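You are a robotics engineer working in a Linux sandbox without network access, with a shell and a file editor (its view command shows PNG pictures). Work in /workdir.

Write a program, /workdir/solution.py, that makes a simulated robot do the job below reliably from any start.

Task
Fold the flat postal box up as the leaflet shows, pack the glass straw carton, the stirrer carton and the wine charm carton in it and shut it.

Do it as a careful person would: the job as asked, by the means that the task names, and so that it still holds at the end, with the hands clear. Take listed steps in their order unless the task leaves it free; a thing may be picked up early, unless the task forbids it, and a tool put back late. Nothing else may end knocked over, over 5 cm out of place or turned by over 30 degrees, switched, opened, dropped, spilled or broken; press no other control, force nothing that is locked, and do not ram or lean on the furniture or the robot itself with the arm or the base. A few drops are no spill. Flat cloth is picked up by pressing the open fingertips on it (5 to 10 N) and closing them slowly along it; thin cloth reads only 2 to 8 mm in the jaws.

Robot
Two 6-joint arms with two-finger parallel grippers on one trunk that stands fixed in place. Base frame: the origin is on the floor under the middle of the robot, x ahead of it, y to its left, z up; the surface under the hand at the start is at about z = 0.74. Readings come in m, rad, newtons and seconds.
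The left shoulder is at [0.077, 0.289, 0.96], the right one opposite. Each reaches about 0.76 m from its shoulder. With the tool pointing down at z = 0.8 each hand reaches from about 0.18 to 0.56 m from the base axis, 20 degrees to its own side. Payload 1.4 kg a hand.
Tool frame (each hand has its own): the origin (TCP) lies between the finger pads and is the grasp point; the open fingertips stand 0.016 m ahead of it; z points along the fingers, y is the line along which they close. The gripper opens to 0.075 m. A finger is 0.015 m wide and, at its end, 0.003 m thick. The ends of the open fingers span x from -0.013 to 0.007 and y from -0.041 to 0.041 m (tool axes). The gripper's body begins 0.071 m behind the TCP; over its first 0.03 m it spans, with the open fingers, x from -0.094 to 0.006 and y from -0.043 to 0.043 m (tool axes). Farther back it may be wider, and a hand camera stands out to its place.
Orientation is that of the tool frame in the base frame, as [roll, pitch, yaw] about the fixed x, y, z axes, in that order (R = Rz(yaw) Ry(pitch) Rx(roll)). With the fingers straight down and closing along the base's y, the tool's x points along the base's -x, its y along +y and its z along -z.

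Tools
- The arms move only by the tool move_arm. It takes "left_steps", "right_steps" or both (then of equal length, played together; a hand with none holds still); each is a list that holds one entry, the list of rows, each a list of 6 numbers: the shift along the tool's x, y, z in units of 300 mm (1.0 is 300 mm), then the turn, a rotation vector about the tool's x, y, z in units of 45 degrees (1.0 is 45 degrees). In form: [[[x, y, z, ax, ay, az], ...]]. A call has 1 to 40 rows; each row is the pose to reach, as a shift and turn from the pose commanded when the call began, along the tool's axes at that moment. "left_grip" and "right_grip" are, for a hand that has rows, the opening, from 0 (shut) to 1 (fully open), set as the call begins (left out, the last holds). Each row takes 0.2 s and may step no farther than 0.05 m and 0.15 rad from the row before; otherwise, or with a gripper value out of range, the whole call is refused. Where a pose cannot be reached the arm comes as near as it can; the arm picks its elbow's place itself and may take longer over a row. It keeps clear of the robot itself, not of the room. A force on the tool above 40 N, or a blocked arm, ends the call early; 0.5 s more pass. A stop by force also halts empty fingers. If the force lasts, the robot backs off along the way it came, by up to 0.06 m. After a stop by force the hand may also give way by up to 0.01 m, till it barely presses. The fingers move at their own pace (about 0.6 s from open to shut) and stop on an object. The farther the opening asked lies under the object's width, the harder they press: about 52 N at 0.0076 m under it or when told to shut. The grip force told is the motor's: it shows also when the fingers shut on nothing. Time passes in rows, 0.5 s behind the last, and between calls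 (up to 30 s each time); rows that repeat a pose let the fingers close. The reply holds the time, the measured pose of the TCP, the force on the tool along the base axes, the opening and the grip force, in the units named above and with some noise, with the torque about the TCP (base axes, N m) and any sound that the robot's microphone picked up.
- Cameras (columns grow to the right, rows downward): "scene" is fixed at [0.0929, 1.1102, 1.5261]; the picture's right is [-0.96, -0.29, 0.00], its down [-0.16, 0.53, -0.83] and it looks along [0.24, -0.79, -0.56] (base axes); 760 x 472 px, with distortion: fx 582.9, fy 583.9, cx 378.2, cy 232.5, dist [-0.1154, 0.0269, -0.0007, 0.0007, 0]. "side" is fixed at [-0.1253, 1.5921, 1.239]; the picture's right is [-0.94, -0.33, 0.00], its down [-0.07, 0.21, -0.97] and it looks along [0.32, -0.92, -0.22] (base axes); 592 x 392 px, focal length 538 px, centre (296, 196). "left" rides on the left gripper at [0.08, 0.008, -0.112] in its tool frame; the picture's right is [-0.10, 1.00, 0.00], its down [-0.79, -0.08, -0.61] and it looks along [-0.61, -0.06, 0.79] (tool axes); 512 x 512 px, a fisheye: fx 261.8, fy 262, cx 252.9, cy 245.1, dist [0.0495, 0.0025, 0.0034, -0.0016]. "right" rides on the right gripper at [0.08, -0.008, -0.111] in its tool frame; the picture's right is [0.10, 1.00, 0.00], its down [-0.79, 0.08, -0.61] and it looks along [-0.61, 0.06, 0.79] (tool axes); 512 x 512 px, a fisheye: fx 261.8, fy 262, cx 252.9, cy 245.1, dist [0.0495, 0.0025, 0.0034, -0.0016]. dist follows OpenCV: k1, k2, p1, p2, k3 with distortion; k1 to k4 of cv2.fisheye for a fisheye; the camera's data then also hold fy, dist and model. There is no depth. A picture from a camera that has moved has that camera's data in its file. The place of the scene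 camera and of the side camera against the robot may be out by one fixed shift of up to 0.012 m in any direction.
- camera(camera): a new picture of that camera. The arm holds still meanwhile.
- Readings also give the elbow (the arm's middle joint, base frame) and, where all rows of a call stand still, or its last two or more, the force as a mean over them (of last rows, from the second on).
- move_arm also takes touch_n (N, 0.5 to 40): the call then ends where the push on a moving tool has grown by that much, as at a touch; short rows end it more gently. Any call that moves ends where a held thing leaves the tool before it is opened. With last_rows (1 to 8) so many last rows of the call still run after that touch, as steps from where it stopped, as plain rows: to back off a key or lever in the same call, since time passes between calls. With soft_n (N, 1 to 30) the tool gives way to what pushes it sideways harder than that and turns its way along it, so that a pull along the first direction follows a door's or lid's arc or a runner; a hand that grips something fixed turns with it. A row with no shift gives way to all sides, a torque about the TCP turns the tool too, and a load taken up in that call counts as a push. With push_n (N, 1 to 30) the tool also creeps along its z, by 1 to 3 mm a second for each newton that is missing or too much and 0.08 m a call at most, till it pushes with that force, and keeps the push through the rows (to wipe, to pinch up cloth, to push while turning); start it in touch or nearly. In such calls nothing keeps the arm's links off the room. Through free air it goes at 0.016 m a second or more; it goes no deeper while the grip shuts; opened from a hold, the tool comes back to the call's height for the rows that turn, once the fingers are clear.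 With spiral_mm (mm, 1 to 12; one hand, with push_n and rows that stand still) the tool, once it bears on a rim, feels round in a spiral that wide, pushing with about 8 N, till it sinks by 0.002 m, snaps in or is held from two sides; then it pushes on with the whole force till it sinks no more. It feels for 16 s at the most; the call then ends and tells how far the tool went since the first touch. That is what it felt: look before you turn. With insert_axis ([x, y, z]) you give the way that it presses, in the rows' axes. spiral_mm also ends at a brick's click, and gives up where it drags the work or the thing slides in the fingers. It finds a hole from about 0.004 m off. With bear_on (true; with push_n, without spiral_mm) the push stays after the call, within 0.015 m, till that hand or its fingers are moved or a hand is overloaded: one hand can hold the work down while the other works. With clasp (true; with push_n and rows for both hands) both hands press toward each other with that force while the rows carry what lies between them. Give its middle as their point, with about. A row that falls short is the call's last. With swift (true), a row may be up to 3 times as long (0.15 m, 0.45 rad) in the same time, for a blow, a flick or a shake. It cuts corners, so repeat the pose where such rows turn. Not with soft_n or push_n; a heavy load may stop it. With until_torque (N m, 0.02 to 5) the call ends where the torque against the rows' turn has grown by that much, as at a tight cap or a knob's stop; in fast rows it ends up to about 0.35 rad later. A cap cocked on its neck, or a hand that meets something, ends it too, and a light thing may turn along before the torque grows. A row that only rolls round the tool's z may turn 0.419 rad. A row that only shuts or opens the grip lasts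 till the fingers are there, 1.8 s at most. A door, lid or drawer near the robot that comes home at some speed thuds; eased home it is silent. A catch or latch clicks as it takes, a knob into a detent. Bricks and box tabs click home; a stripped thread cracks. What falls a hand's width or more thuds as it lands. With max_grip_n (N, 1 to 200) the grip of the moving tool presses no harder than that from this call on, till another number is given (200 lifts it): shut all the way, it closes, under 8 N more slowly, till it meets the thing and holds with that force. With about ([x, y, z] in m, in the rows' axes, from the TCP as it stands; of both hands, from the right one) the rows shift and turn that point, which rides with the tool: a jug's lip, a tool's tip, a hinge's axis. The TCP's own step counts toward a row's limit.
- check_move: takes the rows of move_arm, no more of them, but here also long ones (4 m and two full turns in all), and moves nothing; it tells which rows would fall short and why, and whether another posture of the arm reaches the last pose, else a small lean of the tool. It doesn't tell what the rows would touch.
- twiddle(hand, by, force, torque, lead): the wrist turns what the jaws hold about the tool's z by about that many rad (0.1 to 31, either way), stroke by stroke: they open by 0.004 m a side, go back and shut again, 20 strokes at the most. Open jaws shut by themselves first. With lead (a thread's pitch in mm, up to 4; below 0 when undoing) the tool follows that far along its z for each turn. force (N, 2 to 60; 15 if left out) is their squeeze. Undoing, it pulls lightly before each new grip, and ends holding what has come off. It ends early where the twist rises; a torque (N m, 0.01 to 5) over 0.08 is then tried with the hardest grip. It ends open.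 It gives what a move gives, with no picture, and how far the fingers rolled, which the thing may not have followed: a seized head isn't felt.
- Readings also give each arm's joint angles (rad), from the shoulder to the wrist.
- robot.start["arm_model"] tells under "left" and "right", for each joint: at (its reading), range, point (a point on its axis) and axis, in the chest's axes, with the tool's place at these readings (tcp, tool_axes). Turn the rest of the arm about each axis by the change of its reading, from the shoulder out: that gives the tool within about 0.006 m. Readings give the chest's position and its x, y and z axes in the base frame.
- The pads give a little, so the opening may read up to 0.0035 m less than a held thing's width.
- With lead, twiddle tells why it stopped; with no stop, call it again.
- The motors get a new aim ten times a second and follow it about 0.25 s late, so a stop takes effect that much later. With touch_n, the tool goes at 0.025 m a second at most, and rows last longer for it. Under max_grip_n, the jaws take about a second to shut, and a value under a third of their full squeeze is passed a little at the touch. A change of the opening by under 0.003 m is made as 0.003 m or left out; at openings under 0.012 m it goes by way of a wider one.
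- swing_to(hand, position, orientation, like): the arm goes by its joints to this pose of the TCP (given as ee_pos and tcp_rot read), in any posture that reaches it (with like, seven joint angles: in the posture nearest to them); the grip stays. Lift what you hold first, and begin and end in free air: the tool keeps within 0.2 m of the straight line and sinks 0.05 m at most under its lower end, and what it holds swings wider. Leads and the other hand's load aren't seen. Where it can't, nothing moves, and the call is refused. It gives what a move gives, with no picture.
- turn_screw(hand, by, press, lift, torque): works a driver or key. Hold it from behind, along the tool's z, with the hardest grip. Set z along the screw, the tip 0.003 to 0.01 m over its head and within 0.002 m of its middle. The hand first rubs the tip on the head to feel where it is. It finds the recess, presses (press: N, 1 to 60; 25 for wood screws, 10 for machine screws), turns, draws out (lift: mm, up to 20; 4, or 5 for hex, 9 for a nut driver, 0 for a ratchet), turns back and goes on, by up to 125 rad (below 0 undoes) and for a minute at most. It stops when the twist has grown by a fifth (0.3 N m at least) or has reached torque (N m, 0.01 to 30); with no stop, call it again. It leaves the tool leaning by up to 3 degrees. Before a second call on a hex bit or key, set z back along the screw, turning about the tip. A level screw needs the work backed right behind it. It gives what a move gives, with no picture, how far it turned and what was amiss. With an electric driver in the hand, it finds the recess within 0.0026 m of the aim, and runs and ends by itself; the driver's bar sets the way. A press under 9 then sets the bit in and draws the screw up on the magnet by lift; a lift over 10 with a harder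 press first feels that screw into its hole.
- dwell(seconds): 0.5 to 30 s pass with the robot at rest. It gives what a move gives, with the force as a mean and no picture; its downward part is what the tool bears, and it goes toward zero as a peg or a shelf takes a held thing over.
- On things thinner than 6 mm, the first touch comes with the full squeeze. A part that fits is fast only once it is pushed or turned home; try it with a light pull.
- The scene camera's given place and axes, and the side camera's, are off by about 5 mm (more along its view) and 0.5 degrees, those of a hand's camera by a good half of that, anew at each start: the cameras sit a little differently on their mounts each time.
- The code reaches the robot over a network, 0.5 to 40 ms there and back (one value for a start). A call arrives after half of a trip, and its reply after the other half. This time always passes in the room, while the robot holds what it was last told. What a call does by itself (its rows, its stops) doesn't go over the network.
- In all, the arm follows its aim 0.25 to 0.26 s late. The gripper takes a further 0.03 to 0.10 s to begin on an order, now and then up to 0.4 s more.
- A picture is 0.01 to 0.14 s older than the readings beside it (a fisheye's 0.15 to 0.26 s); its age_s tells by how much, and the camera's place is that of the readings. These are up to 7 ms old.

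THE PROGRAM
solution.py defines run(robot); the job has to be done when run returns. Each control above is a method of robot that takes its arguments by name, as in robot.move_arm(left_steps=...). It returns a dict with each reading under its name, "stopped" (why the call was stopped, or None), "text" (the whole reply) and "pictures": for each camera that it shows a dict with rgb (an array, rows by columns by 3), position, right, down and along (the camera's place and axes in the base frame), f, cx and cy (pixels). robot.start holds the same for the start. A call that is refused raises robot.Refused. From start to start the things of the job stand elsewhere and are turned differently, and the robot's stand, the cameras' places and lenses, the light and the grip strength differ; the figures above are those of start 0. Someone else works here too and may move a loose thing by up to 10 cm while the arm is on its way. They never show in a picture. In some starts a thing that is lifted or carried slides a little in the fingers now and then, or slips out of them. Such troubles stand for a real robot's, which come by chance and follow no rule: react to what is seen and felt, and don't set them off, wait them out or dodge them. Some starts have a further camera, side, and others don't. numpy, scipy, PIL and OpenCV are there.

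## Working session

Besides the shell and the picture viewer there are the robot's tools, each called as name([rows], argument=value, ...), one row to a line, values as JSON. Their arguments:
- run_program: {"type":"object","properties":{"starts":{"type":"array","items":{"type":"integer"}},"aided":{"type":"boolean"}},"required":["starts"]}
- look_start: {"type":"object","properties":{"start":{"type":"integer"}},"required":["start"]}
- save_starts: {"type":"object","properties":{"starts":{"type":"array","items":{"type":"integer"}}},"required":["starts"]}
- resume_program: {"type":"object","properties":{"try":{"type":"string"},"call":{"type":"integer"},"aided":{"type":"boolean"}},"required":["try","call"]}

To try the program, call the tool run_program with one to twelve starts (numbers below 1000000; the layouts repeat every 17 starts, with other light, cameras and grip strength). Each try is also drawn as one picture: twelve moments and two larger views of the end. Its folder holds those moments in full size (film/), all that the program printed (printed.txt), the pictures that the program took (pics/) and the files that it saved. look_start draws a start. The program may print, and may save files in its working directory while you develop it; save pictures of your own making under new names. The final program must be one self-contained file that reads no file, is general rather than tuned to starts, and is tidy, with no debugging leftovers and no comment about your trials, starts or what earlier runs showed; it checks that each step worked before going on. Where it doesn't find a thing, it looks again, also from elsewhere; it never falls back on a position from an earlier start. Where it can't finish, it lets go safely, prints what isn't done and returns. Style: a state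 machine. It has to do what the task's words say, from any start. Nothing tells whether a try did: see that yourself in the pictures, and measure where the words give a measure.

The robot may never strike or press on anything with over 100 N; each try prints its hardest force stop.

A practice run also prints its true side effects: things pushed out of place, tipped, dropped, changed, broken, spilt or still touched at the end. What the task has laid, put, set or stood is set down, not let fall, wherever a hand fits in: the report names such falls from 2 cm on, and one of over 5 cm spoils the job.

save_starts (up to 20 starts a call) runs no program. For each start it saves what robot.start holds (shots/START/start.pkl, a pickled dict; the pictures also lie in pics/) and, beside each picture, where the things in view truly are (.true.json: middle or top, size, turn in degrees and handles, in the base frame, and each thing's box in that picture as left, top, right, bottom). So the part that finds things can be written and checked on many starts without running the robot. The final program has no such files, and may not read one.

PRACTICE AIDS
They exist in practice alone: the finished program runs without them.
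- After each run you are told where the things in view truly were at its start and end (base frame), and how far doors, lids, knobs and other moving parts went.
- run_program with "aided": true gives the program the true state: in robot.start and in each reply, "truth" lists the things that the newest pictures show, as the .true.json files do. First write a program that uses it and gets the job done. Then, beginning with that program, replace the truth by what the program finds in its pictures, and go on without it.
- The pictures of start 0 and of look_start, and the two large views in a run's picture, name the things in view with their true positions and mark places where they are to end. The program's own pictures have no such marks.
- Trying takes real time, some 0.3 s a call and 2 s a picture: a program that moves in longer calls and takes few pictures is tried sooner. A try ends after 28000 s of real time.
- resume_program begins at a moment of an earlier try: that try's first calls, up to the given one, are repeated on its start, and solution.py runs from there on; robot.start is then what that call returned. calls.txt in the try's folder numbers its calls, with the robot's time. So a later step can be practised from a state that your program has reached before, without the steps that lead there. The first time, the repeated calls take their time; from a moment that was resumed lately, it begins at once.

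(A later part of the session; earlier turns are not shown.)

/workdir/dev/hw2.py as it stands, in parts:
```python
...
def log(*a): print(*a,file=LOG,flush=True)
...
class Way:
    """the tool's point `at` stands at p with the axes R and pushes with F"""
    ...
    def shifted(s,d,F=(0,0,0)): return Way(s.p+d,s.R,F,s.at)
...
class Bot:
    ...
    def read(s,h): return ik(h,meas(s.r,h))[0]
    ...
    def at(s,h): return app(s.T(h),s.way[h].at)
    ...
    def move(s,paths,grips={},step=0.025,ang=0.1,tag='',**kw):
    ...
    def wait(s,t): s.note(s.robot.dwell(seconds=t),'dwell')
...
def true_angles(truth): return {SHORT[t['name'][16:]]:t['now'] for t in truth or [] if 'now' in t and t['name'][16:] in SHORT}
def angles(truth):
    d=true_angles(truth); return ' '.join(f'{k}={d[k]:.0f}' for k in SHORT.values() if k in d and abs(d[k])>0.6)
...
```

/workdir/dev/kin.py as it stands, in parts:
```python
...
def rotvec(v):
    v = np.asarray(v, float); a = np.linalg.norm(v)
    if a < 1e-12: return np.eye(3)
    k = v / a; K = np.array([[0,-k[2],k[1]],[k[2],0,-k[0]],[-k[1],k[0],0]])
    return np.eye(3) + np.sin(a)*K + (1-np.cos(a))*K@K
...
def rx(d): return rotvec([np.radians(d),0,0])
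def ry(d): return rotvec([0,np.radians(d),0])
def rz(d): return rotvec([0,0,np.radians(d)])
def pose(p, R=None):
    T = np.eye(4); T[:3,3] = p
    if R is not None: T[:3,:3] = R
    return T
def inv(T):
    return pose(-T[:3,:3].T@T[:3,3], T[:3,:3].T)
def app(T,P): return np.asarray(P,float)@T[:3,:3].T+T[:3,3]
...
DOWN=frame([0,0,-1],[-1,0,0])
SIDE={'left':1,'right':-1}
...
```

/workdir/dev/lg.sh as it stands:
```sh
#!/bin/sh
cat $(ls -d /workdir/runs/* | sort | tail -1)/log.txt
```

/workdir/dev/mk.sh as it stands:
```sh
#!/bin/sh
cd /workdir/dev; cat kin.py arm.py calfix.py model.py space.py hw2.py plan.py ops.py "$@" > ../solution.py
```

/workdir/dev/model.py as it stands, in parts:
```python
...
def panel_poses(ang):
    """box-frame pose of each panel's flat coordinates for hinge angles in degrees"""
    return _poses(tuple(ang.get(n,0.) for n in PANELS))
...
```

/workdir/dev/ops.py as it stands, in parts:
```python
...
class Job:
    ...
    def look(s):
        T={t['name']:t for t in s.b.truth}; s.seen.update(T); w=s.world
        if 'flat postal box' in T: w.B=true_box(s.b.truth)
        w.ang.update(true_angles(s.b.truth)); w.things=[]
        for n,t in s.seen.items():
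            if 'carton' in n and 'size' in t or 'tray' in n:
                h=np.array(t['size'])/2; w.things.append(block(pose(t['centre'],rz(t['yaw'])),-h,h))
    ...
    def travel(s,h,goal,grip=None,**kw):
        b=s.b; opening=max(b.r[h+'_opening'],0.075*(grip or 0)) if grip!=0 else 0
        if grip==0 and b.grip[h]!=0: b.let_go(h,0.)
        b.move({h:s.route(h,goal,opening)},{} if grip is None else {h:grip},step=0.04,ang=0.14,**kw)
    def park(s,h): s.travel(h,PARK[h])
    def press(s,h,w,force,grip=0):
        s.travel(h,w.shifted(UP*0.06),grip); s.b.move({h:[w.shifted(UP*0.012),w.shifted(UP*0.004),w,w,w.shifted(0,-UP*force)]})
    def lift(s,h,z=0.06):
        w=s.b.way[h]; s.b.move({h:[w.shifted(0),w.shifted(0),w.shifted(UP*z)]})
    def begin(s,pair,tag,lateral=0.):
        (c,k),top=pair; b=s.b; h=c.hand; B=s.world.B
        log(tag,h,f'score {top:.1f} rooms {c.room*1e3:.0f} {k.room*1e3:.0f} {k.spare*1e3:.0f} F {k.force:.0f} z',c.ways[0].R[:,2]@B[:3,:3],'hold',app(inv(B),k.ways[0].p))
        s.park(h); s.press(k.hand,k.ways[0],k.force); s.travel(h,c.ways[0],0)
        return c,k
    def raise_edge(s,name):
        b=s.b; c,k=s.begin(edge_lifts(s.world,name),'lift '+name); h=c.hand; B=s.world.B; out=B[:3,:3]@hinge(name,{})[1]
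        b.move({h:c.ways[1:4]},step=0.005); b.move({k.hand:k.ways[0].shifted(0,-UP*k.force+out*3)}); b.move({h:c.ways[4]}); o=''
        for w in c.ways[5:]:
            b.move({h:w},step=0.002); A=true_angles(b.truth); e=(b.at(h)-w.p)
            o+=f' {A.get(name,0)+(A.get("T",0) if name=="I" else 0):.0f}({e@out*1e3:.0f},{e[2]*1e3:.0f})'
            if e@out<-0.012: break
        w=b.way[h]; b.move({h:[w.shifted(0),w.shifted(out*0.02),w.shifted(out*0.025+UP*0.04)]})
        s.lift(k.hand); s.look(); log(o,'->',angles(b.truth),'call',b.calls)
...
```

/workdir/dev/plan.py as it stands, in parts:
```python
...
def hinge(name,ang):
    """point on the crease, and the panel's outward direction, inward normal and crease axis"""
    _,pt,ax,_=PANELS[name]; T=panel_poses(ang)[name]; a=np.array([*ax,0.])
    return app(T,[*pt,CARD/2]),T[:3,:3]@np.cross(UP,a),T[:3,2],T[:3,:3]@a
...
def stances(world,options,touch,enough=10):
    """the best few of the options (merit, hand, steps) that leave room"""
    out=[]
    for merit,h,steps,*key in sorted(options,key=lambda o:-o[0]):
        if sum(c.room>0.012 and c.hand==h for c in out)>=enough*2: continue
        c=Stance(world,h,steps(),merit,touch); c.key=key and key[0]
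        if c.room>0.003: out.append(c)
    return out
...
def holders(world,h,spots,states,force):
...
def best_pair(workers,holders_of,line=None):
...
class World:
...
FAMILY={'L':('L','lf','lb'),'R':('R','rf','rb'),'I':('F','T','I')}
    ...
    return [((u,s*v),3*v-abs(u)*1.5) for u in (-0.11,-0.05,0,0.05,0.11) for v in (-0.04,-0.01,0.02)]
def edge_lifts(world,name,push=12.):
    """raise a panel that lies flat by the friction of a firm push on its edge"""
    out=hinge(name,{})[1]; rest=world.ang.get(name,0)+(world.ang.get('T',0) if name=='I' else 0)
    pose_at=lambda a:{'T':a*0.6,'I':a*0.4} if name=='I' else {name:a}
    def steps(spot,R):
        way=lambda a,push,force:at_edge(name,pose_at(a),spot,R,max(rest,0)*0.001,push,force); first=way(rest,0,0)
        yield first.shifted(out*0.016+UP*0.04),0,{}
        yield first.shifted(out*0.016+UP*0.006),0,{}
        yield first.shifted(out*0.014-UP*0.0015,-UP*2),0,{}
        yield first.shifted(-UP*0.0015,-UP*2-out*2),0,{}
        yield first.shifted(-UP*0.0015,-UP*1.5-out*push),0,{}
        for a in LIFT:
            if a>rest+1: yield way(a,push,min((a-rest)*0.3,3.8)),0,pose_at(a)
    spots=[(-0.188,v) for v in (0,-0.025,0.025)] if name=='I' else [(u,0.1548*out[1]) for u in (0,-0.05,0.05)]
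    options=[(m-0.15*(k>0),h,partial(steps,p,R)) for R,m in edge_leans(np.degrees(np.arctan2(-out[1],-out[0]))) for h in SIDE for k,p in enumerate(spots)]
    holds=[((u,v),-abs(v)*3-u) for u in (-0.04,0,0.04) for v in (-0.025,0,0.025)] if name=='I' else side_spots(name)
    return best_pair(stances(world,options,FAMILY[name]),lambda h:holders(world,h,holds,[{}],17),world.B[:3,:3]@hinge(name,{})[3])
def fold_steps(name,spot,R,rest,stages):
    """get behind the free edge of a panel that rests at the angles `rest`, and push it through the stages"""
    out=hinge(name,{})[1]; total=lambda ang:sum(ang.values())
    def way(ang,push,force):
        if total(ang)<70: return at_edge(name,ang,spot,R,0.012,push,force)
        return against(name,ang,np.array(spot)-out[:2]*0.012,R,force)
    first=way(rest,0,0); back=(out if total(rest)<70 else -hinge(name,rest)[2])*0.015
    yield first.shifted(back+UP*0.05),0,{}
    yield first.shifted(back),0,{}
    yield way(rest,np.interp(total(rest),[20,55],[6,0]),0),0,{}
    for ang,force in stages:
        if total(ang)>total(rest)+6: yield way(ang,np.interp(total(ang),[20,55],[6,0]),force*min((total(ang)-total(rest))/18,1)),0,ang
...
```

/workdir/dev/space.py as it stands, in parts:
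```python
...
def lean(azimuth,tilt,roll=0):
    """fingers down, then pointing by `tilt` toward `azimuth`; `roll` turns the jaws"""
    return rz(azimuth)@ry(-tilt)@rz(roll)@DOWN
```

run_program(starts=[0], aided=true)

```text
start 0: the program ran to its end; ended at 273 s after 177 calls; force stops 0; side effects: none; picture: runs/027_start0/film.png
truly, at the start (base frame, m): flat postal box middle [0.393, 0.166, 0.741], turned -92.0 degrees; glass straw carton middle [0.25, -0.158, 0.753], turned 71.0 degrees; flat postal box inside top [0.395, 0.166, 0.743], turned -92.0 degrees; stirrer carton middle [0.319, -0.185, 0.753], turned 68.0 degrees; wine charm carton middle [0.387, -0.213, 0.754], turned 65.0 degrees; white order tray middle [0.319, -0.185, 0.746], turned 68.0 degrees; flat postal box front wall middle [0.29, 0.169, 0.741], turned to -0.0 degrees (shut 90.0, open 0.0); flat postal box wall top middle [0.26, 0.17, 0.741], turned to -0.0 degrees (shut 90.0, open 0.0); flat postal box right front ear middle [0.287, 0.041, 0.741], turned to -0.0 degrees (shut 90.0, open 0.0); flat postal box inner wall middle [0.231, 0.171, 0.741], turned to 0.0 degrees (shut 90.0, open 0.0); flat postal box right side middle [0.39, 0.038, 0.741], turned to 0.0 degrees (shut 90.0, open 0.0); flat postal box left front ear middle [0.295, 0.297, 0.741], turned to -0.0 degrees (shut 90.0, open 0.0); flat postal box back wall middle [0.497, 0.162, 0.741], turned to -0.0 degrees (shut 90.0, open 0.0); flat postal box left side middle [0.397, 0.294, 0.741], turned to 0.0 degrees (shut 90.0, open 0.0); flat postal box right back ear middle [0.492, 0.035, 0.741], turned to 0.0 degrees (shut 90.0, open 0.0); flat postal box left back ear middle [0.5, 0.29, 0.741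], turned to 0.0 degrees (shut 90.0, open 0.0)
truly, at the end (base frame, m): flat postal box middle [0.39, 0.173, 0.741], turned -94.0 degrees; glass straw carton middle [0.25, -0.158, 0.753], turned 71.0 degrees; flat postal box inside top [0.391, 0.172, 0.743], turned -94.0 degrees; stirrer carton middle [0.319, -0.185, 0.753], turned 68.0 degrees; wine charm carton middle [0.387, -0.213, 0.754], turned 65.0 degrees; flat postal box left side middle [0.398, 0.3, 0.742], turned to 0.0 degrees (shut 90.0, open 0.0); flat postal box left front ear middle [0.296, 0.307, 0.742], turned to 0.0 degrees (shut 90.0, open 0.0); flat postal box left back ear middle [0.5, 0.294, 0.742], turned to 0.1 degrees (shut 90.0, open 0.0); flat postal box right side middle [0.381, 0.045, 0.742], turned to 0.9 degrees (shut 90.0, open 0.0); flat postal box back wall middle [0.493, 0.166, 0.742], turned to 0.0 degrees (shut 90.0, open 0.0); flat postal box front wall middle [0.287, 0.179, 0.742], turned to 0.1 degrees (shut 90.0, open 0.0); flat postal box right back ear middle [0.484, 0.038, 0.742], turned to 0.0 degrees (shut 90.0, open 0.0); flat postal box wall top middle [0.257, 0.181, 0.742], turned to -0.0 degrees (shut 90.0, open 0.0); flat postal box right front ear middle [0.279, 0.052, 0.742], turned to 0.1 degrees (shut 90.0, open 0.0); flat postal box inner wall middle [0.227, 0.183, 0.742], turned to -0.0 degrees (shut 90.0, open 0.0); flat postal box lid middle [0.59, 0.159, 0.742], turned to -0.0 degrees (shut 90.0, open 0.0)
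truly, parts that move: flat postal box front wall turns from 90 (shut) to 0 (open) degrees: -0 at the start, -0 to 0.1 on the way, 0.1 at the end; flat postal box wall top turns from 90 (shut) to 0 (open) degrees: -0 at the start, -0 to -0 on the way, -0 at the end; flat postal box right front ear turns from 90 (shut) to 0 (open) degrees: -0 at the start, -0 to 0.1 on the way, 0.1 at the end; flat postal box inner wall turns from 90 (shut) to 0 (open) degrees: 0 at the start, 0 to 0 on the way, -0 at the end; flat postal box right side turns from 90 (shut) to 0 (open) degrees: 0 at the start, 0 to 14 on the way, 0.9 at the end; flat postal box left front ear turns from 90 (shut) to 0 (open) degrees: -0 at the start, -0 to -0 on the way, 0 at the end; flat postal box back wall turns from 90 (shut) to 0 (open) degrees: -0 at the start, -0 to 0.1 on the way, 0 at the end; flat postal box left side turns from 90 (shut) to 0 (open) degrees: 0 at the start, 0 to 13.1 on the way, 0 at the end
```

```bash
cd /workdir/dev; ./lg.sh
```

```text
R back no reach
R belly H=6 read(12.4 2.5) e(3 0.6): 1.7/2 2.2/3 1.2/8
R belly H=9 read(15.0 0.7) e(3 1.8): 2.5/3 3.7/5 1.1/13
R outer H=6 read(1.5 -0.1) e(-0 0.9): 2.0/1 2.7/2 5.3/4 7.0/6 9.7/9 10.0/9 14.0/13
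R outer H=9 read(13.9 1.2) e(0 1.0): 0.8/1 4.0/5 6.0/6 7.5/8 0.3/26
R pad5 H=6 read(12.1 1.6) e(1 0.7): 6.1/6 6.1/7 6.2/7 6.2/7 0.4/19
R pad5 H=9 read(9.9 0.9) e(0 1.2): 1.8/2 2.8/3 5.3/5 7.6/7 10.2/9 11.2/10
R pad12 H=6 read(4.2 1.8) e(1 1.1): 0.1/1 2.1/3 3.8/4 6.8/7 0.4/20
R pad12 H=9 read(9.8 -0.1) e(-1 2.3): 2.5/4 1.0/11
L back H=6 read(7.5 4.7) e(-0 -0.6): 0.0/-0 0.1/0 1.1/1 1.3/11
L back H=9 read(9.3 2.3) e(-0 -0.8): 0.9/-0 0.9/-0 1.3/5 1.3/13
L belly H=6 read(7.1 3.2) e(3 -1.0): 1.2/-1 1.7/1 3.8/4 0.8/5
L belly H=9 read(11.8 1.6) e(2 -1.3): 0.8/-1 1.9/0 -0.0/3
L outer H=6 read(7.2 1.7) e(-2 -0.9): 0.0/-0 0.4/0 2.8/3 4.6/4 7.0/6 0.2/13
L outer H=9 read(8.6 3.0) e(-2 -0.9): 0.4/-1 2.2/2 2.9/2 4.8/4 6.4/6 8.4/8 0.2/12
L pad5 H=6 read(7.1 1.0) e(-1 -1.0): 0.2/-0 0.5/0 3.1/3 5.6/5 7.5/7 0.0/11
L pad5 H=9 read(9.0 0.7) e(-1 -0.7): 0.0/-0 0.6/0 3.0/3 5.7/5 6.4/6 7.9/7 10.6/10 13.1/12
L pad12 H=6 read(8.0 1.5) e(-1 -0.4): 0.0/0 1.6/2 2.9/3 5.1/5 6.6/6 8.0/8 0.1/15
L pad12 H=9 read(9.4 1.9) e(-2 -0.3): 0.1/0 0.1/0 2.0/2 4.2/4 5.9/6 7.2/7 9.4/9 11.7/11
calls 177
```

```bash
cd /workdir/dev; python3 - <<'E'
s=open('plan.py').read()
i=s.index("def edge_lifts"); k=s.index("def fold_steps")
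s=s[:i]+'''def pad_leans(inward):
    """ways to set one pad of the open jaws against an edge that lies flat: axes, the pad's lowest point, merit"""
    az=np.degrees(np.arctan2(inward[1],inward[0])); out=[]
    for side,turn,roll in product((0,-10,10,-20,20,-30,30),(0,-12,12),(90,-90)):
        R=rz(az+turn)@ry(-5)@rx(side)@rz(roll)@DOWN; y=-np.sign(R[:,1]@inward)*0.0375
        x=0.001 if side==0 else min((-0.005,0.007),key=lambda x:R[2,0]*x)
        out.append((R,np.array([x,y,0.015]),-abs(side)/40-abs(turn)/40))
    return out
def edge_lifts(world,name,push=10.):
    """raise a panel that lies flat by the friction of a pad that pushes on its edge"""
    out=hinge(name,{})[1]
    if name=='I':
        places=[('I',(-0.188,v),[{'F':a*0.25,'T':a*0.45,'I':a*0.3} for a in range(0,65,8)]) for v in (0,-0.02,0.02)]
        holds=[((u,v),-abs(v)*3-u) for u in (-0.04,0,0.04) for v in (-0.025,0,0.025)]
    else:
        places=[(e,(u,0.1535*out[1]),[{name:a,e:min(a*2.5,17)} for a in (0,2,4,7,12,18,24,31,38)]) for e,u in zip(FAMILY[name][1:],(-0.106,0.106))]
        holds=[((u,v*out[1]),3*v) for u in (-0.06,-0.03,0.03,0.06) for v in (-0.04,-0.01,0.02)]
    def steps(panel,spot,stages,R,at):
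        way=lambda ang,F:Way(app(panel_poses(ang)[panel],[*spot,0]),R,F,at); first=way({},(0,0,0))
        yield first.shifted(out*0.014+UP*0.04),0.075,{}
        yield first.shifted(out*0.014+UP*0.006),0.075,{}
        yield first.shifted(out*0.013-UP*0.001,-UP*3),0.075,{}
        yield first.shifted(-UP*0.001,-UP*3.5-out*2),0.075,{}
        yield first.shifted(-UP*0.001,-UP*3.5-out*push),0.075,{}
        for ang in stages:
            _,d,n,_=hinge(name,ang); yield way(ang,n*min(sum(ang.values())*0.12,1.6)-d*push),0.075,ang
    options=[(m-0.1*(p[1][0]==-0.188 and p[1][1]!=0),h,partial(steps,*p,R,at)) for R,at,m in pad_leans(-out) for h in SIDE for p in places]
    return best_pair(stances(world,options,FAMILY[name]+('floor','F','B')),lambda h:holders(world,h,holds,[{}],17),world.B[:3,:3]@hinge(name,{})[3]/(1 if name=='I' else 4))
'''+s[k:]
open('plan.py','w').write(s)
s=open('ops.py').read()
s=s.replace("def begin(s,pair,tag,lateral=0.):","def begin(s,pair,tag,grip=0):").replace("s.travel(h,c.ways[0],0)\n        return c,k","s.travel(h,c.ways[0],grip)\n        return c,k")
s=s.replace("s.begin(edge_lifts(s.world,name),'lift '+name)","s.begin(edge_lifts(s.world,name),'lift '+name,1)")
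s=s.replace("""o+=f' {A.get(name,0)+(A.get("T",0) if name=="I" else 0):.0f}({e@out*1e3:.0f},{e[2]*1e3:.0f})'""","""o+=f' {"/".join(f"{A.get(n,0):.0f}" for n in FAMILY[name])}({e@out*1e3:.0f},{e[2]*1e3:.0f})'""")
s=s.replace("b.move({h:w},step=0.002); A=","b.move({h:w},step=0.003); A=")
open('ops.py','w').write(s)
E
cat > t1.py <<'E'
from off import *
for c in ((0.393,0.166),(0.42,0.25),(0.45,0.15)):
  for a in (0,30,60,90,120):
    B=pose([*c,0.74],rz(a)); o=''
    for n in 'LRI':
        p,top=edge_lifts(World(B),n); o+=f' {n}:{top:.1f}'
        if p: o+=f'{p[0].hand[0]} z{np.degrees(np.arccos(-p[0].ways[0].R[2,2])):.0f} u{app(inv(B),p[0].ways[3].p)[0]:.2f} h{app(inv(B),p[1].ways[0].p)[:2]}'
    print(c,a,o)
E
time python3 t1.py
cat > e1.py <<'E'
def experiment(b):
    j=Job(b); j.look(); w=j.world
    for n in 'LRI': j.raise_edge(n)
E
./mk.sh e1.py
```

```text
(0.393, 0.166) 0  L:0.9l z5 u0.11 h[ 0.06 -0.04] R:0.9r z5 u-0.11 h[-0.06 -0.02] I:-0.3l z30 u-0.19 h[0.04 0.  ]
(0.393, 0.166) 30  L:0.7l z5 u0.11 h[ 0.06 -0.04] R:1.1r z5 u-0.11 h[-0.06  0.04] I:1.2r z30 u-0.19 h[ 0.04 -0.  ]
(0.393, 0.166) 60  L:0.4l z5 u0.11 h[ 0.03 -0.01] R:0.6l z5 u-0.11 h[-0.06  0.04] I:2.0r z5 u-0.19 h[0.04 0.  ]
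(0.393, 0.166) 90  L:1.2r z5 u-0.11 h[-0.06  0.02] R:0.8l z5 u0.11 h[0.06 0.01] I:1.8r z5 u-0.19 h[0.04 0.  ]
(0.393, 0.166) 120  L:1.2r z5 u-0.11 h[-0.06  0.02] R:0.9l z5 u0.11 h[0.06 0.04] I:1.4r z21 u-0.19 h[0.04 0.  ]
(0.42, 0.25) 0  L:0.8l z5 u-0.11 h[-0.06 -0.04] R:0.9r z11 u-0.11 h[-0.06 -0.02] I:0.2r z30 u-0.19 h[-0.04  -0.025]
(0.42, 0.25) 30  L:0.3l z21 u-0.11 h[-0.06 -0.04] R:0.7r z21 u-0.11 h[-0.06 -0.02] I:1.2r z30 u-0.19 h[-0. -0.]
(0.42, 0.25) 60  L:0.4l z5 u-0.11 h[-0.06 -0.04] R:0.7l z5 u-0.11 h[-0.06  0.04] I:1.3r z11 u-0.19 h[0.04 0.  ]
(0.42, 0.25) 90  L:0.7r z21 u-0.11 h[-0.06  0.02] R:0.1l z30 u-0.11 h[-0.06  0.04] I:1.2r z30 u-0.19 h[0.04 0.  ]
(0.42, 0.25) 120  L:1.0r z5 u-0.11 h[-0.06  0.02] R:0.3l z5 u0.11 h[0.06 0.04] I:0.3r z30 u-0.19 h[0.04  0.025]
(0.45, 0.15) 0  L:1.1l z5 u-0.11 h[-0.06 -0.01] R:1.2r z5 u-0.11 h[-0.06 -0.02] I:1.1r z30 u-0.19 h[-0.04  0.  ]
(0.45, 0.15) 30  L:1.1l z5 u-0.11 h[-0.06 -0.01] R:0.9r z11 u-0.11 h[-0.06  0.01] I:1.8r z5 u-0.19 h[ 0.04 -0.  ]
(0.45, 0.15) 60  L:1.1l z5 u-0.11 h[-0.06 -0.01] R:0.4r z30 u-0.11 h[-0.06  0.01] I:2.0r z5 u-0.19 h[0.04 0.  ]
(0.45, 0.15) 90  L:0.7r z5 u-0.11 h[-0.03  0.02] R:-0.9l z30 u0.11 h[0.06 0.04] I:1.5r z21 u-0.19 h[0.04 0.  ]
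(0.45, 0.15) 120  L:1.2r z5 u-0.11 h[-0.06  0.02] R:0.9l z5 u0.11 h[0.06 0.04] I:1.1r z30 u-0.19 h[0.04 0.  ]
real	0m48.632s
user	0m48.371s
sys	0m0.316s
```

run_program(starts=[0], aided=true)

```text
start 0: the program ran to its end; ended at 98 s after 47 calls; force stops 0; side effects: none; picture: runs/028_start0/film.png
truly, at the start (base frame, m): flat postal box middle [0.393, 0.166, 0.741], turned -92.0 degrees; glass straw carton middle [0.25, -0.158, 0.753], turned 71.0 degrees; flat postal box inside top [0.395, 0.166, 0.743], turned -92.0 degrees; stirrer carton middle [0.319, -0.185, 0.753], turned 68.0 degrees; wine charm carton middle [0.387, -0.213, 0.754], turned 65.0 degrees; white order tray middle [0.319, -0.185, 0.746], turned 68.0 degrees; flat postal box front wall middle [0.29, 0.169, 0.741], turned to -0.0 degrees (shut 90.0, open 0.0); flat postal box wall top middle [0.26, 0.17, 0.741], turned to -0.0 degrees (shut 90.0, open 0.0); flat postal box right front ear middle [0.287, 0.041, 0.741], turned to -0.0 degrees (shut 90.0, open 0.0); flat postal box inner wall middle [0.231, 0.171, 0.741], turned to 0.0 degrees (shut 90.0, open 0.0); flat postal box right side middle [0.39, 0.038, 0.741], turned to 0.0 degrees (shut 90.0, open 0.0); flat postal box left front ear middle [0.295, 0.297, 0.741], turned to -0.0 degrees (shut 90.0, open 0.0); flat postal box back wall middle [0.497, 0.162, 0.741], turned to -0.0 degrees (shut 90.0, open 0.0); flat postal box left side middle [0.397, 0.294, 0.741], turned to 0.0 degrees (shut 90.0, open 0.0); flat postal box right back ear middle [0.492, 0.035, 0.741], turned to 0.0 degrees (shut 90.0, open 0.0); flat postal box left back ear middle [0.5, 0.29, 0.741], turned to 0.0 degrees (shut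 90.0, open 0.0)
truly, at the end (base frame, m): flat postal box middle [0.395, 0.169, 0.741], turned -93.0 degrees; glass straw carton middle [0.25, -0.158, 0.753], turned 71.0 degrees; flat postal box inside top [0.396, 0.169, 0.743], turned -93.0 degrees; stirrer carton middle [0.319, -0.185, 0.753], turned 68.0 degrees; wine charm carton middle [0.387, -0.213, 0.754], turned 65.0 degrees; flat postal box back wall middle [0.498, 0.163, 0.742], turned to 0.0 degrees (shut 90.0, open 0.0); flat postal box inner wall middle [0.232, 0.178, 0.742], turned to 0.0 degrees (shut 90.0, open 0.0); flat postal box wall top middle [0.262, 0.177, 0.742], turned to -0.2 degrees (shut 90.0, open 0.0); flat postal box front wall middle [0.292, 0.175, 0.742], turned to 0.1 degrees (shut 90.0, open 0.0); flat postal box right side middle [0.387, 0.041, 0.742], turned to 0.1 degrees (shut 90.0, open 0.0); flat postal box right back ear middle [0.49, 0.035, 0.742], turned to 0.1 degrees (shut 90.0, open 0.0); flat postal box left side middle [0.402, 0.297, 0.742], turned to 0.2 degrees (shut 90.0, open 0.0); flat postal box left back ear middle [0.505, 0.291, 0.742], turned to 0.1 degrees (shut 90.0, open 0.0); flat postal box right front ear middle [0.285, 0.047, 0.744], turned to 3.9 degrees (shut 90.0, open 0.0); flat postal box left front ear middle [0.3, 0.303, 0.742], turned to 1.4 degrees (shut 90.0, open 0.0); flat postal box lid middle [0.596, 0.157, 0.742], turned to -0.1 degrees (shut 90.0, open 0.0)
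truly, parts that move: flat postal box front wall turns from 90 (shut) to 0 (open) degrees: -0 at the start, -0 to 10.1 on the way, 0.1 at the end; flat postal box wall top turns from 90 (shut) to 0 (open) degrees: -0 at the start, -0.2 to 7.1 on the way, -0.2 at the end; flat postal box right front ear turns from 90 (shut) to 0 (open) degrees: -0 at the start, -0 to 19.4 on the way, 3.9 at the end; flat postal box inner wall turns from 90 (shut) to 0 (open) degrees: 0 at the start, 0 to 6.3 on the way, 0 at the end; flat postal box right side turns from 90 (shut) to 0 (open) degrees: 0 at the start, 0 to 9.4 on the way, 0.1 at the end; flat postal box left front ear turns from 90 (shut) to 0 (open) degrees: -0 at the start, -0 to 14.2 on the way, 1.4 at the end; flat postal box back wall turns from 90 (shut) to 0 (open) degrees: -0 at the start, -0 to 0.1 on the way, 0 at the end; flat postal box left side turns from 90 (shut) to 0 (open) degrees: 0 at the start, 0 to 11.9 on the way, 0.2 at the end
```

```bash
cd /workdir/dev; ./lg.sh
```

```text
lift L left score 1.0 rooms 19 35 27 F 17 z [ 0.     -0.0872 -0.9962] hold [-0.06  -0.04   0.001]
 0/0/0(-1,-0) 3/3/0(-2,-0) 6/6/-0(-2,-0) 9/11/-0(-2,-1) 12/14/-0(-2,-1) 0/1/0(-35,-2) -> lf=1 call 16
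lift R right score 0.9 rooms 22 45 38 F 17 z [ 0.0181  0.0853 -0.9962] hold [-0.06  -0.02   0.001]
 1/4/0(-1,3) 4/8/0(-1,4) 6/13/0(-1,5) 8/17/0(-2,3) 9/19/0(-1,2) 0/4/0(-26,5) -> lf=1 rf=4 call 32
lift I left score -0.2 rooms 6 34 29 F 15 z [-0.0301 -0.5048 -0.8627] hold [0.04  0.    0.001]
 2/0/0(-0,5) 4/3/2(-1,5) 8/5/4(-1,5) 10/7/6(-1,5) 0/-0/0(-30,3) -> lf=1 rf=4 call 47
calls 47
```

```bash
cd /workdir/runs; for r in 017 018 019 020 021; do echo == $r; cut -c1-190 ${r}_start0/log.txt | head -22; done
```

```text
== 017
under t=282 | l (-1 150 0) e(-1 1 -2) F(0 -0 1) g0 | r (-16 -34 4) e(-6 6 3) F(1 2 -17) g75 | box 0 0 1 -0 0 L=16 R=5
sw30 t=284 | l (-1 145 17) e(-1 6 -2) F(-0 -3 3) g0 | box 0 0 1 -0 0 L=35 R=5
sw50 t=285 | l (-1 134 30) e(-1 3 -0) F(0 -4 2) g0 | box 0 0 1 -0 0 L=55 R=5
sw70 t=286 | l (-0 118 38) e(-0 -1 -0) F(-0 -3 1) g0 | box 0 0 1 -0 0 L=76 R=5
sw110 [-2.3, 4.7, 4.2] t=288 | l (-1 92 39) e(-1 1 -3) F(-1 -4 1) g0 | box 0 0 1 -0 0 L=108 R=5
back t=290 | l (1 132 24) e(1 -7 5) F(1 -0 -1) g0 | box 0 0 1 -0 0 L=55 R=5
L=55 R=5
sw110 [-4.4, 3.6, 2.1] t=298 | l (0 90 39) e(0 -1 -2) F(-1 -3 1) g0 | box 0 0 1 -0 0 L=110 R=5
held10 [0.2, 3.4, 2.1] t=308 | l (0 90 39) e(0 -2 -2) F(-1 -3 2) g0 | box 0 0 1 -0 0 L=111 R=5
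back t=310 | l (1 131 22) e(1 -8 4) F(0 0 1) g0 | box 1 0 1 -0 0 L=65 R=5
L=65 R=5
sw110 [-0.9, 3.0, 3.1] t=318 | l (-1 88 39) e(-1 -3 -3) F(-1 -3 2) g0 | box 1 1 1 -0 0 L=114 R=5
back t=320 | l (2 131 23) e(2 -8 5) F(0 0 1) g0 | box 1 1 1 -0 0 L=66 R=5
L=66 R=5
sw130 [1.0, 2.1, 3.4] t=328 | l (-1 77 34) e(-1 -1 -2) F(-1 -3 -0) g0 | box 1 1 1 -0 0 L=130 R=5
back t=331 | l (3 131 24) e(3 -8 6) F(0 -0 -0) g0 | box 1 1 1 -0 0 L=69 R=5
L=69 R=5
sw150 [-1.3, 3.4, 8.4] t=339 | l (-3 73 30) e(-3 5 4) F(2 -3 -8) g0 | box 1 1 1 -0 0 L=137 R=5 lf=-4 lb=-4
back t=342 | l (2 132 24) e(2 -7 6) F(-0 0 1) g0 | box 1 1 1 -0 0 L=74 R=5 lf=-1 lb=-1
L=74 R=5 lf=-1 lb=-1
sw170 [-1.4, 3.7, 12.5] t=351 | l (-4 73 24) e(-4 11 12) F(5 -4 -17) g0 | box 1 2 1 -0 0 L=141 R=5 lf=-13 lb=-13
back t=354 | l (3 131 24) e(3 -8 5) F(-0 0 0) g0 | box 1 2 1 -0 0 L=78 R=5 lf=-1 lb=-1
== 018
under t=282 | l (-1 150 1) e(-1 1 -1) F(1 -0 -0) g0 | r (-16 -35 4) e(-6 5 3) F(1 2 -17) g75 | box 0 0 1 -0 0 L=16 R=5
sw30 t=283 | l (-0 145 17) e(-0 6 -2) F(-0 -3 3) g0 | box 0 0 1 -0 0 L=35 R=5
sw50 t=284 | l (-0 134 29) e(-0 3 -2) F(-1 -4 4) g0 | box 0 0 1 -0 0 L=54 R=5
sw70 t=286 | l (-0 119 38) e(-0 -0 -1) F(-1 -4 3) g0 | box 0 0 1 -0 0 L=75 R=5
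287 L=97 R=5 -> L=53 R=5
296 L=99 R=5 -> L=56 R=5
310 L=99 R=5 -> L=58 R=5
334 L=99 R=5 -> L=58 R=5
368 L=99 R=5 -> L=58 R=5
432 L=100 R=5 -> L=58 R=5
558 L=100 R=5 -> L=59 R=5
592 L=130 R=5 -> L=77 R=5
628 L=132 R=5 -> L=78 R=5
L=78 R=5
== 019
slide t=7 | l (-0 1 1) e(-0 1 0) F(-0 -0 -7) g0 | box -0 0 1 -0 0 
slide t=8 | l (-1 48 2) e(1 -2 1) F(-0 4 -8) g0 | box -2 30 1 -1 0 
spin t=13 | l (-2 -0 1) e(-2 -0 0) F(1 -0 -8) g75 | box -0 -0 1 0 0 
spin t=15 | l (2 1 2) e(2 1 1) F(1 -1 -10) g75 | box -0 1 1 0 0 
spin ear t=22 | l (100 110 1) e(0 0 0) F(0 -0 -10) g75 | box -0 0 1 -0 0 
spin ear t=23 | l (86 105 2) e(-14 -5 1) F(6 1 -15) g75 | box 4 -4 1 2 0 
HALT  stopped in row 5 (left hand): the force on the tool passed its limit at 40 N (the readings are from after the stop); the commanded pose is now the measured one
== 020
pry L left 0 1 23 room 74
 0(8,69) 3(8,69) 7(14,69) 10(12,69) 13(10,68) 17(10,68) 20(8,68) 5(0,52) 5(0,36) -> L=5
pry L left 0 1 23 room 72
 5(10,70) 8(10,69) 10(9,69) 12(4,60) 13(15,50) 16(15,50) 18(15,50) 20(14,50) 22(14,50) 25(14,50) 28(10,49) 30(11,49) 32(10,49) 35(10,49) 37(10,49) -> L=12
L left score 2.1 rooms 36 34 37 F 16 z [ 0.     -0.5299 -0.848 ] hold [-0.05   0.02   0.001]
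  t=71 | l (-1 172 1) e(-1 0 -1) F(-0 0 1) g0 | box 1 0 1 -0 0 L=12
  t=72 | l (0 153 0) e(0 2 -1) F(0 -1 0) g0 | box 1 0 1 -0 0 L=12
  t=73 | l (-0 150 8) e(-0 6 -2) F(-0 -3 1) g0 | box 1 0 1 -0 0 L=21
  t=74 | l (-0 144 21) e(-0 7 -3) F(-1 -4 2) g0 | box 1 0 1 -0 0 L=36
  t=75 | l (-0 131 34) e(-0 4 -1) F(-1 -4 2) g0 | box 1 0 1 -0 0 L=55
  t=76 | l (1 120 39) e(1 3 -1) F(-0 -4 2) g0 | box 1 0 1 -0 0 L=70
  t=77 | l (0 110 39) e(0 5 -4) F(-1 -4 2) g0 | box 1 0 1 -0 0 L=83
  t=78 | l (1 98 39) e(1 3 -4) F(-1 -3 1) g0 | box 1 0 1 -0 0 L=101
  t=79 | l (0 87 36) e(0 4 -3) F(-1 -4 -1) g0 | box 1 0 1 -0 0 L=116
  t=80 | l (0 77 29) e(0 4 -3) F(-1 -3 -1) g0 | box 1 0 1 -0 0 L=134
held t=92 | l (0 77 28) e(0 3 -3) F(-2 -2 -0) g0 | r (-51 26 9) e(-1 6 8) F(-1 -2 -15) g0 | box 1 1 1 -0 0 L=136 lf=-2 lb=-2
L=80 lf=-1 lb=-1
pry R left 0 -1 23 room 65
 0(9,69) 2(9,69) 6(8,69) 9(14,69) 13(13,68) 16(12,68) 19(10,68) 22(9,68) 6(0,49) 6(0,32) -> L=80 R=6 lf=-1
pry R left 0 -1 23 room 63
HALT  stopped in row 2 (left hand): the held thing left the tool; the commanded pose is now the measured one
== 021
pry L left 0 1 23 room 74
 4(9,70) 8(8,70) 11(11,67) 15(10,66) 19(9,66) 3(0,47) 3(0,31) -> L=3
pry L left 0 1 23 room 73
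 9(9,69) 12(13,69) 13(4,59) 5(0,45) 5(0,26) -> L=5
pry L left 0 1 23 room 71
 9(14,69) 14(14,69) 12(4,58) 4(0,34) -> L=3
L left score 2.1 rooms 36 34 37 F 16 z [ 0.     -0.5299 -0.848 ] hold [-0.05   0.02   0.001]
  t=82 | l (-1 173 2) e(-1 1 1) F(-5 -0 4) g0 | box 1 -0 1 -0 0 L=3
  t=83 | l (-1 156 1) e(-1 6 -1) F(-4 -2 1) g0 | box 1 -0 1 -0 0 L=3
  t=84 | l (-2 155 9) e(-2 10 -2) F(-4 -4 4) g0 | box 1 1 1 -0 0 L=12
  t=85 | l (-2 151 20) e(-2 14 -4) F(-5 -6 5) g0 | box 1 -0 1 -0 0 L=24
  t=86 | l (-0 139 35) e(-0 12 1) F(-4 -6 4) g0 | box 1 -0 1 -0 0 L=47
  t=87 | l (0 121 44) e(0 5 4) F(-4 -4 3) g0 | box 1 -0 1 -0 0 L=70
  t=88 | l (-1 110 42) e(-1 5 -1) F(-6 -3 4) g0 | box 1 -0 1 -0 0 L=83
  t=89 | l (-1 99 41) e(-1 4 -1) F(-5 -3 3) g0 | box 1 -0 1 -0 0 L=99
  t=90 | l (-4 85 37) e(-4 2 -2) F(-5 -1 4) g0 | box 1 -0 1 -0 0 L=119
  t=91 | l (-4 76 31) e(-4 3 -1) F(-4 -1 2) g0 | box 1 -0 1 -0 0 L=133
held t=103 | l (-4 76 30) e(-4 3 -2) F(-4 -1 2) g0 | r (-49 25 8) e(1 5 7) F(-1 -2 -16) g0 | box 1 1 1 -0 0 L=134
L=80
pry R left 0 -1 23 room 57
 4(8,69) 8(14,69) 12(13,68) 16(11,68) 20(10,68) 24(7,63) 26(5,54) 26(14,49) 29(15,48) 32(15,48) 34(15,48) 37(15,48) -> L=79 R=13
R right score 2.2 rooms 36 37 29 F 16 z [ 0.      0.5299 -0.848 ] hold [-0.    -0.02   0.001]
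```

```bash
cd /workdir/dev; cat > e1.py <<'E'
def experiment(b):
    j=Job(b); j.look(); w=j.world
    for name,h in (('R','right'),('L','left')):
        j.look(); B=w.B; out=hinge(name,{})[1]; o3=B[:3,:3]@out; s=out[1]; ax=hinge(name,{})[3]; e=np.array([0,0.1548*s,0]); opts=[]
        for r in (0,180):
            R=lean(0,0,r); y=np.sign(R[:,1]@-out); R=rotvec(np.cross(out,UP)*np.radians(-4))@R; at=[0,-y*0.0375,0.015]
            def steps(R=R,at=at):
                for d,z in ((0.015,0.04),(0.015,0),(0,0),(0,0),(-0.03,0)): yield Way(e+out*d+UP*z,R,at=at),0.075,{}
            opts.append((0,h,steps))
        (c,k),top=best_pair(stances(w,opts,FAMILY[name]+('floor',)),lambda k:holders(w,k,[((0,s*v),3*v) for v in (-0.02,0)],[{}],20))
        j.park(h); j.press(k.hand,k.ways[0],k.force); j.travel(h,c.ways[0],1)
        for H,z1 in ((5,0.004),(9,0.004),(13,0.004),(5,0.007),(9,0.007),(13,0.007)):
            j.look(); d0=(w.B[:3,3]-B[:3,3])@o3
            W=lambda d,z,F=(0,0,0):c.ways[2].shifted(o3*(d+d0)+UP*z,F)
            b.move({h:[W(0.015,0.03),W(0.015,0.006),W(0.014,-0.001,-UP*3),W(0,-0.001,-UP*3-o3*2),W(0,-0.001,-UP*3-o3*H)]},step=0.008)
            a0=true_angles(b.truth)[name]; z0=b.at(h)[2]; r0=b.at(h)@o3; j.look(); p0=w.B[:3,3]@o3
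            o=f'{name} H={H} z={z1*1e3:.0f} a0={a0:.1f} z0={(z0-TABLE)*1e3:.1f} box {(p0-B[:3,3]@o3-d0)*1e3:.1f}:'
            b.move({h:W(0,z1,UP*z1*(300-H*19)-o3*H)})
            for t in (0,1,2,4,8):
                if t: b.wait(t)
                a=true_angles(b.truth)[name]; d=b.at(h)@o3-r0; o+=f' {a:.1f}/{(b.at(h)[2]-z0)*1e3-53.3*np.sin(np.radians(a)):.1f}/{d*1e3:.1f}'
                if d<-0.01: break
            b.move({h:[W(0,0.001,-o3*H),W(0,0.0),W(0.015,0.0),W(0.015,0.03)] if d>-0.01 else [b.way[h].shifted(0),W(0.015,0.03)]},step=0.005)
            log(o,'->',true_angles(b.truth)[name])
        j.lift(k.hand)
E
./mk.sh e1.py
```

```text
(no output)
```

run_program(starts=[0], aided=true)

```text
start 0: the program ran to its end; ended at 300 s after 93 calls; force stops 0; side effects: none; picture: runs/029_start0/film.png
truly, at the start (base frame, m): flat postal box middle [0.393, 0.166, 0.741], turned -92.0 degrees; glass straw carton middle [0.25, -0.158, 0.753], turned 71.0 degrees; flat postal box inside top [0.395, 0.166, 0.743], turned -92.0 degrees; stirrer carton middle [0.319, -0.185, 0.753], turned 68.0 degrees; wine charm carton middle [0.387, -0.213, 0.754], turned 65.0 degrees; white order tray middle [0.319, -0.185, 0.746], turned 68.0 degrees; flat postal box front wall middle [0.29, 0.169, 0.741], turned to -0.0 degrees (shut 90.0, open 0.0); flat postal box wall top middle [0.26, 0.17, 0.741], turned to -0.0 degrees (shut 90.0, open 0.0); flat postal box right front ear middle [0.287, 0.041, 0.741], turned to -0.0 degrees (shut 90.0, open 0.0); flat postal box inner wall middle [0.231, 0.171, 0.741], turned to 0.0 degrees (shut 90.0, open 0.0); flat postal box right side middle [0.39, 0.038, 0.741], turned to 0.0 degrees (shut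 90.0, open 0.0); flat postal box left front ear middle [0.295, 0.297, 0.741], turned to -0.0 degrees (shut 90.0, open 0.0); flat postal box back wall middle [0.497, 0.162, 0.741], turned to -0.0 degrees (shut 90.0, open 0.0); flat postal box left side middle [0.397, 0.294, 0.741], turned to 0.0 degrees (shut 90.0, open 0.0); flat postal box right back ear middle [0.492, 0.035, 0.741], turned to 0.0 degrees (shut 90.0, open 0.0); flat postal box left back ear middle [0.5, 0.29, 0.741], turned to 0.0 degrees (shut 90.0, open 0.0)
truly, at the end (base frame, m): flat postal box middle [0.384, 0.175, 0.741], turned -96.0 degrees; glass straw carton middle [0.25, -0.158, 0.753], turned 71.0 degrees; flat postal box inside top [0.386, 0.174, 0.743], turned -96.0 degrees; stirrer carton middle [0.319, -0.185, 0.753], turned 68.0 degrees; wine charm carton middle [0.387, -0.213, 0.754], turned 65.0 degrees; flat postal box left side middle [0.398, 0.302, 0.742], turned to 1.0 degrees (shut 90.0, open 0.0); flat postal box left front ear middle [0.296, 0.313, 0.742], turned to 0.0 degrees (shut 90.0, open 0.0); flat postal box left back ear middle [0.5, 0.29, 0.742], turned to 0.1 degrees (shut 90.0, open 0.0); flat postal box right side middle [0.37, 0.047, 0.742], turned to 0.7 degrees (shut 90.0, open 0.0); flat postal box back wall middle [0.487, 0.163, 0.742], turned to 0.0 degrees (shut 90.0, open 0.0); flat postal box front wall middle [0.281, 0.186, 0.742], turned to 0.1 degrees (shut 90.0, open 0.0); flat postal box wall top middle [0.252, 0.19, 0.742], turned to -0.0 degrees (shut 90.0, open 0.0); flat postal box right back ear middle [0.471, 0.036, 0.742], turned to 0.0 degrees (shut 90.0, open 0.0); flat postal box right front ear middle [0.268, 0.059, 0.742], turned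 to -0.0 degrees (shut 90.0, open 0.0); flat postal box inner wall middle [0.222, 0.193, 0.742], turned to -0.0 degrees (shut 90.0, open 0.0); flat postal box left lid wing middle [0.6, 0.268, 0.742], turned to -0.0 degrees (shut 90.0, open 0.0)
truly, parts that move: flat postal box front wall turns from 90 (shut) to 0 (open) degrees: -0 at the start, -0 to 0.2 on the way, 0.1 at the end; flat postal box wall top turns from 90 (shut) to 0 (open) degrees: -0 at the start, -0 to -0 on the way, -0 at the end; flat postal box right front ear turns from 90 (shut) to 0 (open) degrees: -0 at the start, -0 to -0 on the way, -0 at the end; flat postal box inner wall turns from 90 (shut) to 0 (open) degrees: 0 at the start, 0 to 0 on the way, -0 at the end; flat postal box right side turns from 90 (shut) to 0 (open) degrees: 0 at the start, 0 to 12 on the way, 0.7 at the end; flat postal box left front ear turns from 90 (shut) to 0 (open) degrees: -0 at the start, -0 to -0 on the way, 0 at the end; flat postal box back wall turns from 90 (shut) to 0 (open) degrees: -0 at the start, -0 to 0.1 on the way, 0 at the end; flat postal box left side turns from 90 (shut) to 0 (open) degrees: 0 at the start, 0 to 6.7 on the way, 1 at the end
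```

```bash
cd /workdir/dev; ./lg.sh
```

```text
R H=5 z=4 a0=0.0 z0=0.7 box -0.8: 3.1/0.3/-0.1 3.3/-0.0/0.0 3.5/0.0/-0.1 3.9/0.0/-0.2 4.6/-0.2/-0.5 -> 1.1
R H=9 z=4 a0=0.9 z0=1.0 box -0.6: 6.1/-0.7/-1.6 6.3/-0.9/-1.5 6.5/-0.9/-1.7 7.0/-0.8/-1.8 7.8/-1.0/-2.2 -> 1.0
R H=13 z=4 a0=1.3 z0=1.3 box -4.9: 6.1/-1.2/-1.1 6.3/-1.3/-1.1 6.7/-1.4/-1.3 7.4/-1.1/-1.5 8.6/-1.3/-1.8 -> 0.8
R H=5 z=7 a0=0.8 z0=0.5 box 0.0: 0.7/8.9/-7.9 0.7/12.4/-18.2 -> 0.7
R H=9 z=7 a0=0.7 z0=0.9 box 0.0: 7.0/-0.8/0.1 7.2/-0.9/0.2 7.4/-0.9/0.1 7.9/-1.0/-0.3 8.7/-1.0/-0.5 -> 1.0
R H=13 z=7 a0=1.3 z0=1.1 box -0.4: 10.2/-0.9/-0.9 10.4/-1.2/-0.9 10.7/-1.1/-1.2 11.1/-1.1/-1.5 12.0/-1.2/-2.1 -> 0.8
L H=5 z=4 a0=0.1 z0=-1.1 box 0.0: 2.0/1.2/-2.0 2.1/1.0/-2.1 2.4/0.9/-2.1 2.7/0.9/-2.1 3.4/0.6/-2.0 -> 1.3
L H=9 z=4 a0=1.1 z0=-1.0 box 0.0: 1.3/-0.0/-0.2 1.4/0.0/-0.2 1.7/-0.0/-0.2 2.1/-0.1/-0.4 2.7/-0.2/-0.5 -> 1.1
L H=13 z=4 a0=1.1 z0=-1.0 box 0.0: 1.3/0.1/-0.2 1.4/-0.0/-0.3 1.6/-0.0/-0.4 1.9/0.0/-0.6 2.4/-0.2/-0.9 -> 1.1
L H=5 z=7 a0=1.1 z0=-0.8 box -0.0: 5.6/0.1/-0.7 5.9/-0.1/-0.9 6.0/-0.1/-1.0 6.3/-0.1/-1.0 6.7/-0.5/-1.0 -> 1.3
L H=9 z=7 a0=1.2 z0=-1.0 box 0.2: 3.9/0.0/-0.2 4.0/-0.1/-0.3 4.3/-0.0/-0.4 4.7/0.1/-0.3 5.4/-0.1/-0.4 -> 1.1
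L H=13 z=7 a0=1.0 z0=-1.1 box -0.0: 2.9/0.3/0.1 3.0/0.2/0.1 3.3/0.1/-0.0 3.7/0.1/-0.1 4.4/-0.1/-0.5 -> 1.0
calls 93
```

```bash
cd /workdir/dev; python3 - <<'E'
s=open('plan.py').read()
i=s.index("def edge_lifts"); k=s.index("def fold_steps")
s=s[:i]+'''def edge_lifts(world,name,push=10.):
    """raise a panel that lies flat by the friction of a pad that pushes on its edge"""
    out=hinge(name,{})[1]
    if name=='I':
        spots=[(-0.188,v) for v in (0,-0.02,0.02)]; stages=[({'F':a*0.44,'T':a*0.3,'I':a*0.26},min(a*0.08,2.)) for a in range(0,71,7)]
        holds=[((u,v),-abs(v)*3-u) for u in (-0.04,0,0.04) for v in (-0.02,0,0.02)]
    else:
        spots=[(u,0.1548*out[1]) for u in (0,-0.05,0.05)]; stages=[({name:a},min(a*0.3,3.8)) for a in (0,3,6,9,12,16,20,25,31,38)]
        holds=[((u,v*out[1]),3*v) for u in (-0.05,0,0.05) for v in (-0.02,0,0.03)]
    def steps(spot,R,at):
        way=lambda ang,F:Way(app(panel_poses(ang)[name],[*spot,0]),R,F,at); first=way({},(0,0,0))
        yield first.shifted(out*0.014+UP*0.04),0.075,{}
        yield first.shifted(out*0.014+UP*0.006),0.075,{}
        yield first.shifted(out*0.013-UP*0.001,-UP*3),0.075,{}
        yield first.shifted(-UP*0.001,-UP*3-out*2),0.075,{}
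        yield first.shifted(-UP*0.001,-UP*3-out*push),0.075,{}
        for ang,force in stages:
            _,d,n,_=hinge(name,ang); yield way(ang,n*force-d*push),0.075,ang
    options=[(m-0.1*(k>0),h,partial(steps,p,R,at)) for R,at,m in pad_leans(-out) for h in SIDE for k,p in enumerate(spots)]
    return best_pair(stances(world,options,FAMILY[name]+('floor',)),lambda h:holders(world,h,holds,[{}],19),world.B[:3,:3]@hinge(name,{})[3])
'''+s[k:]
s=s.replace("R=rz(az+turn)@ry(-5)@rx(side)","R=rz(az+turn)@ry(-4)@rx(side)")
open('plan.py','w').write(s)
s=open('ops.py').read()
s=s.replace("""b.move({h:c.ways[4]}); o=''
""","""b.move({h:c.ways[4]}); o=''
        w=c.ways[5]; push=w.F; z=0.006 if name!='I' else 0.009
        b.move({h:w.shifted(UP*z,push+UP*0.8)}); o+=angles(b.truth)+'|'
        b.move({h:[w.shifted(UP*z/4,push),w.shifted(0),w.shifted(out*0.008)]},step=0.005); o+=f'{[true_angles(b.truth).get(n) for n in FAMILY[name]]}|'
        b.move({h:[c.ways[3].shifted(out*0.008,-UP*3)]+c.ways[3:5]},step=0.005); o+=f'{[true_angles(b.truth).get(n) for n in FAMILY[name]]}|'
""")
open('ops.py','w').write(s)
E
./mk.sh e1.py
```

```text
(no output)
```

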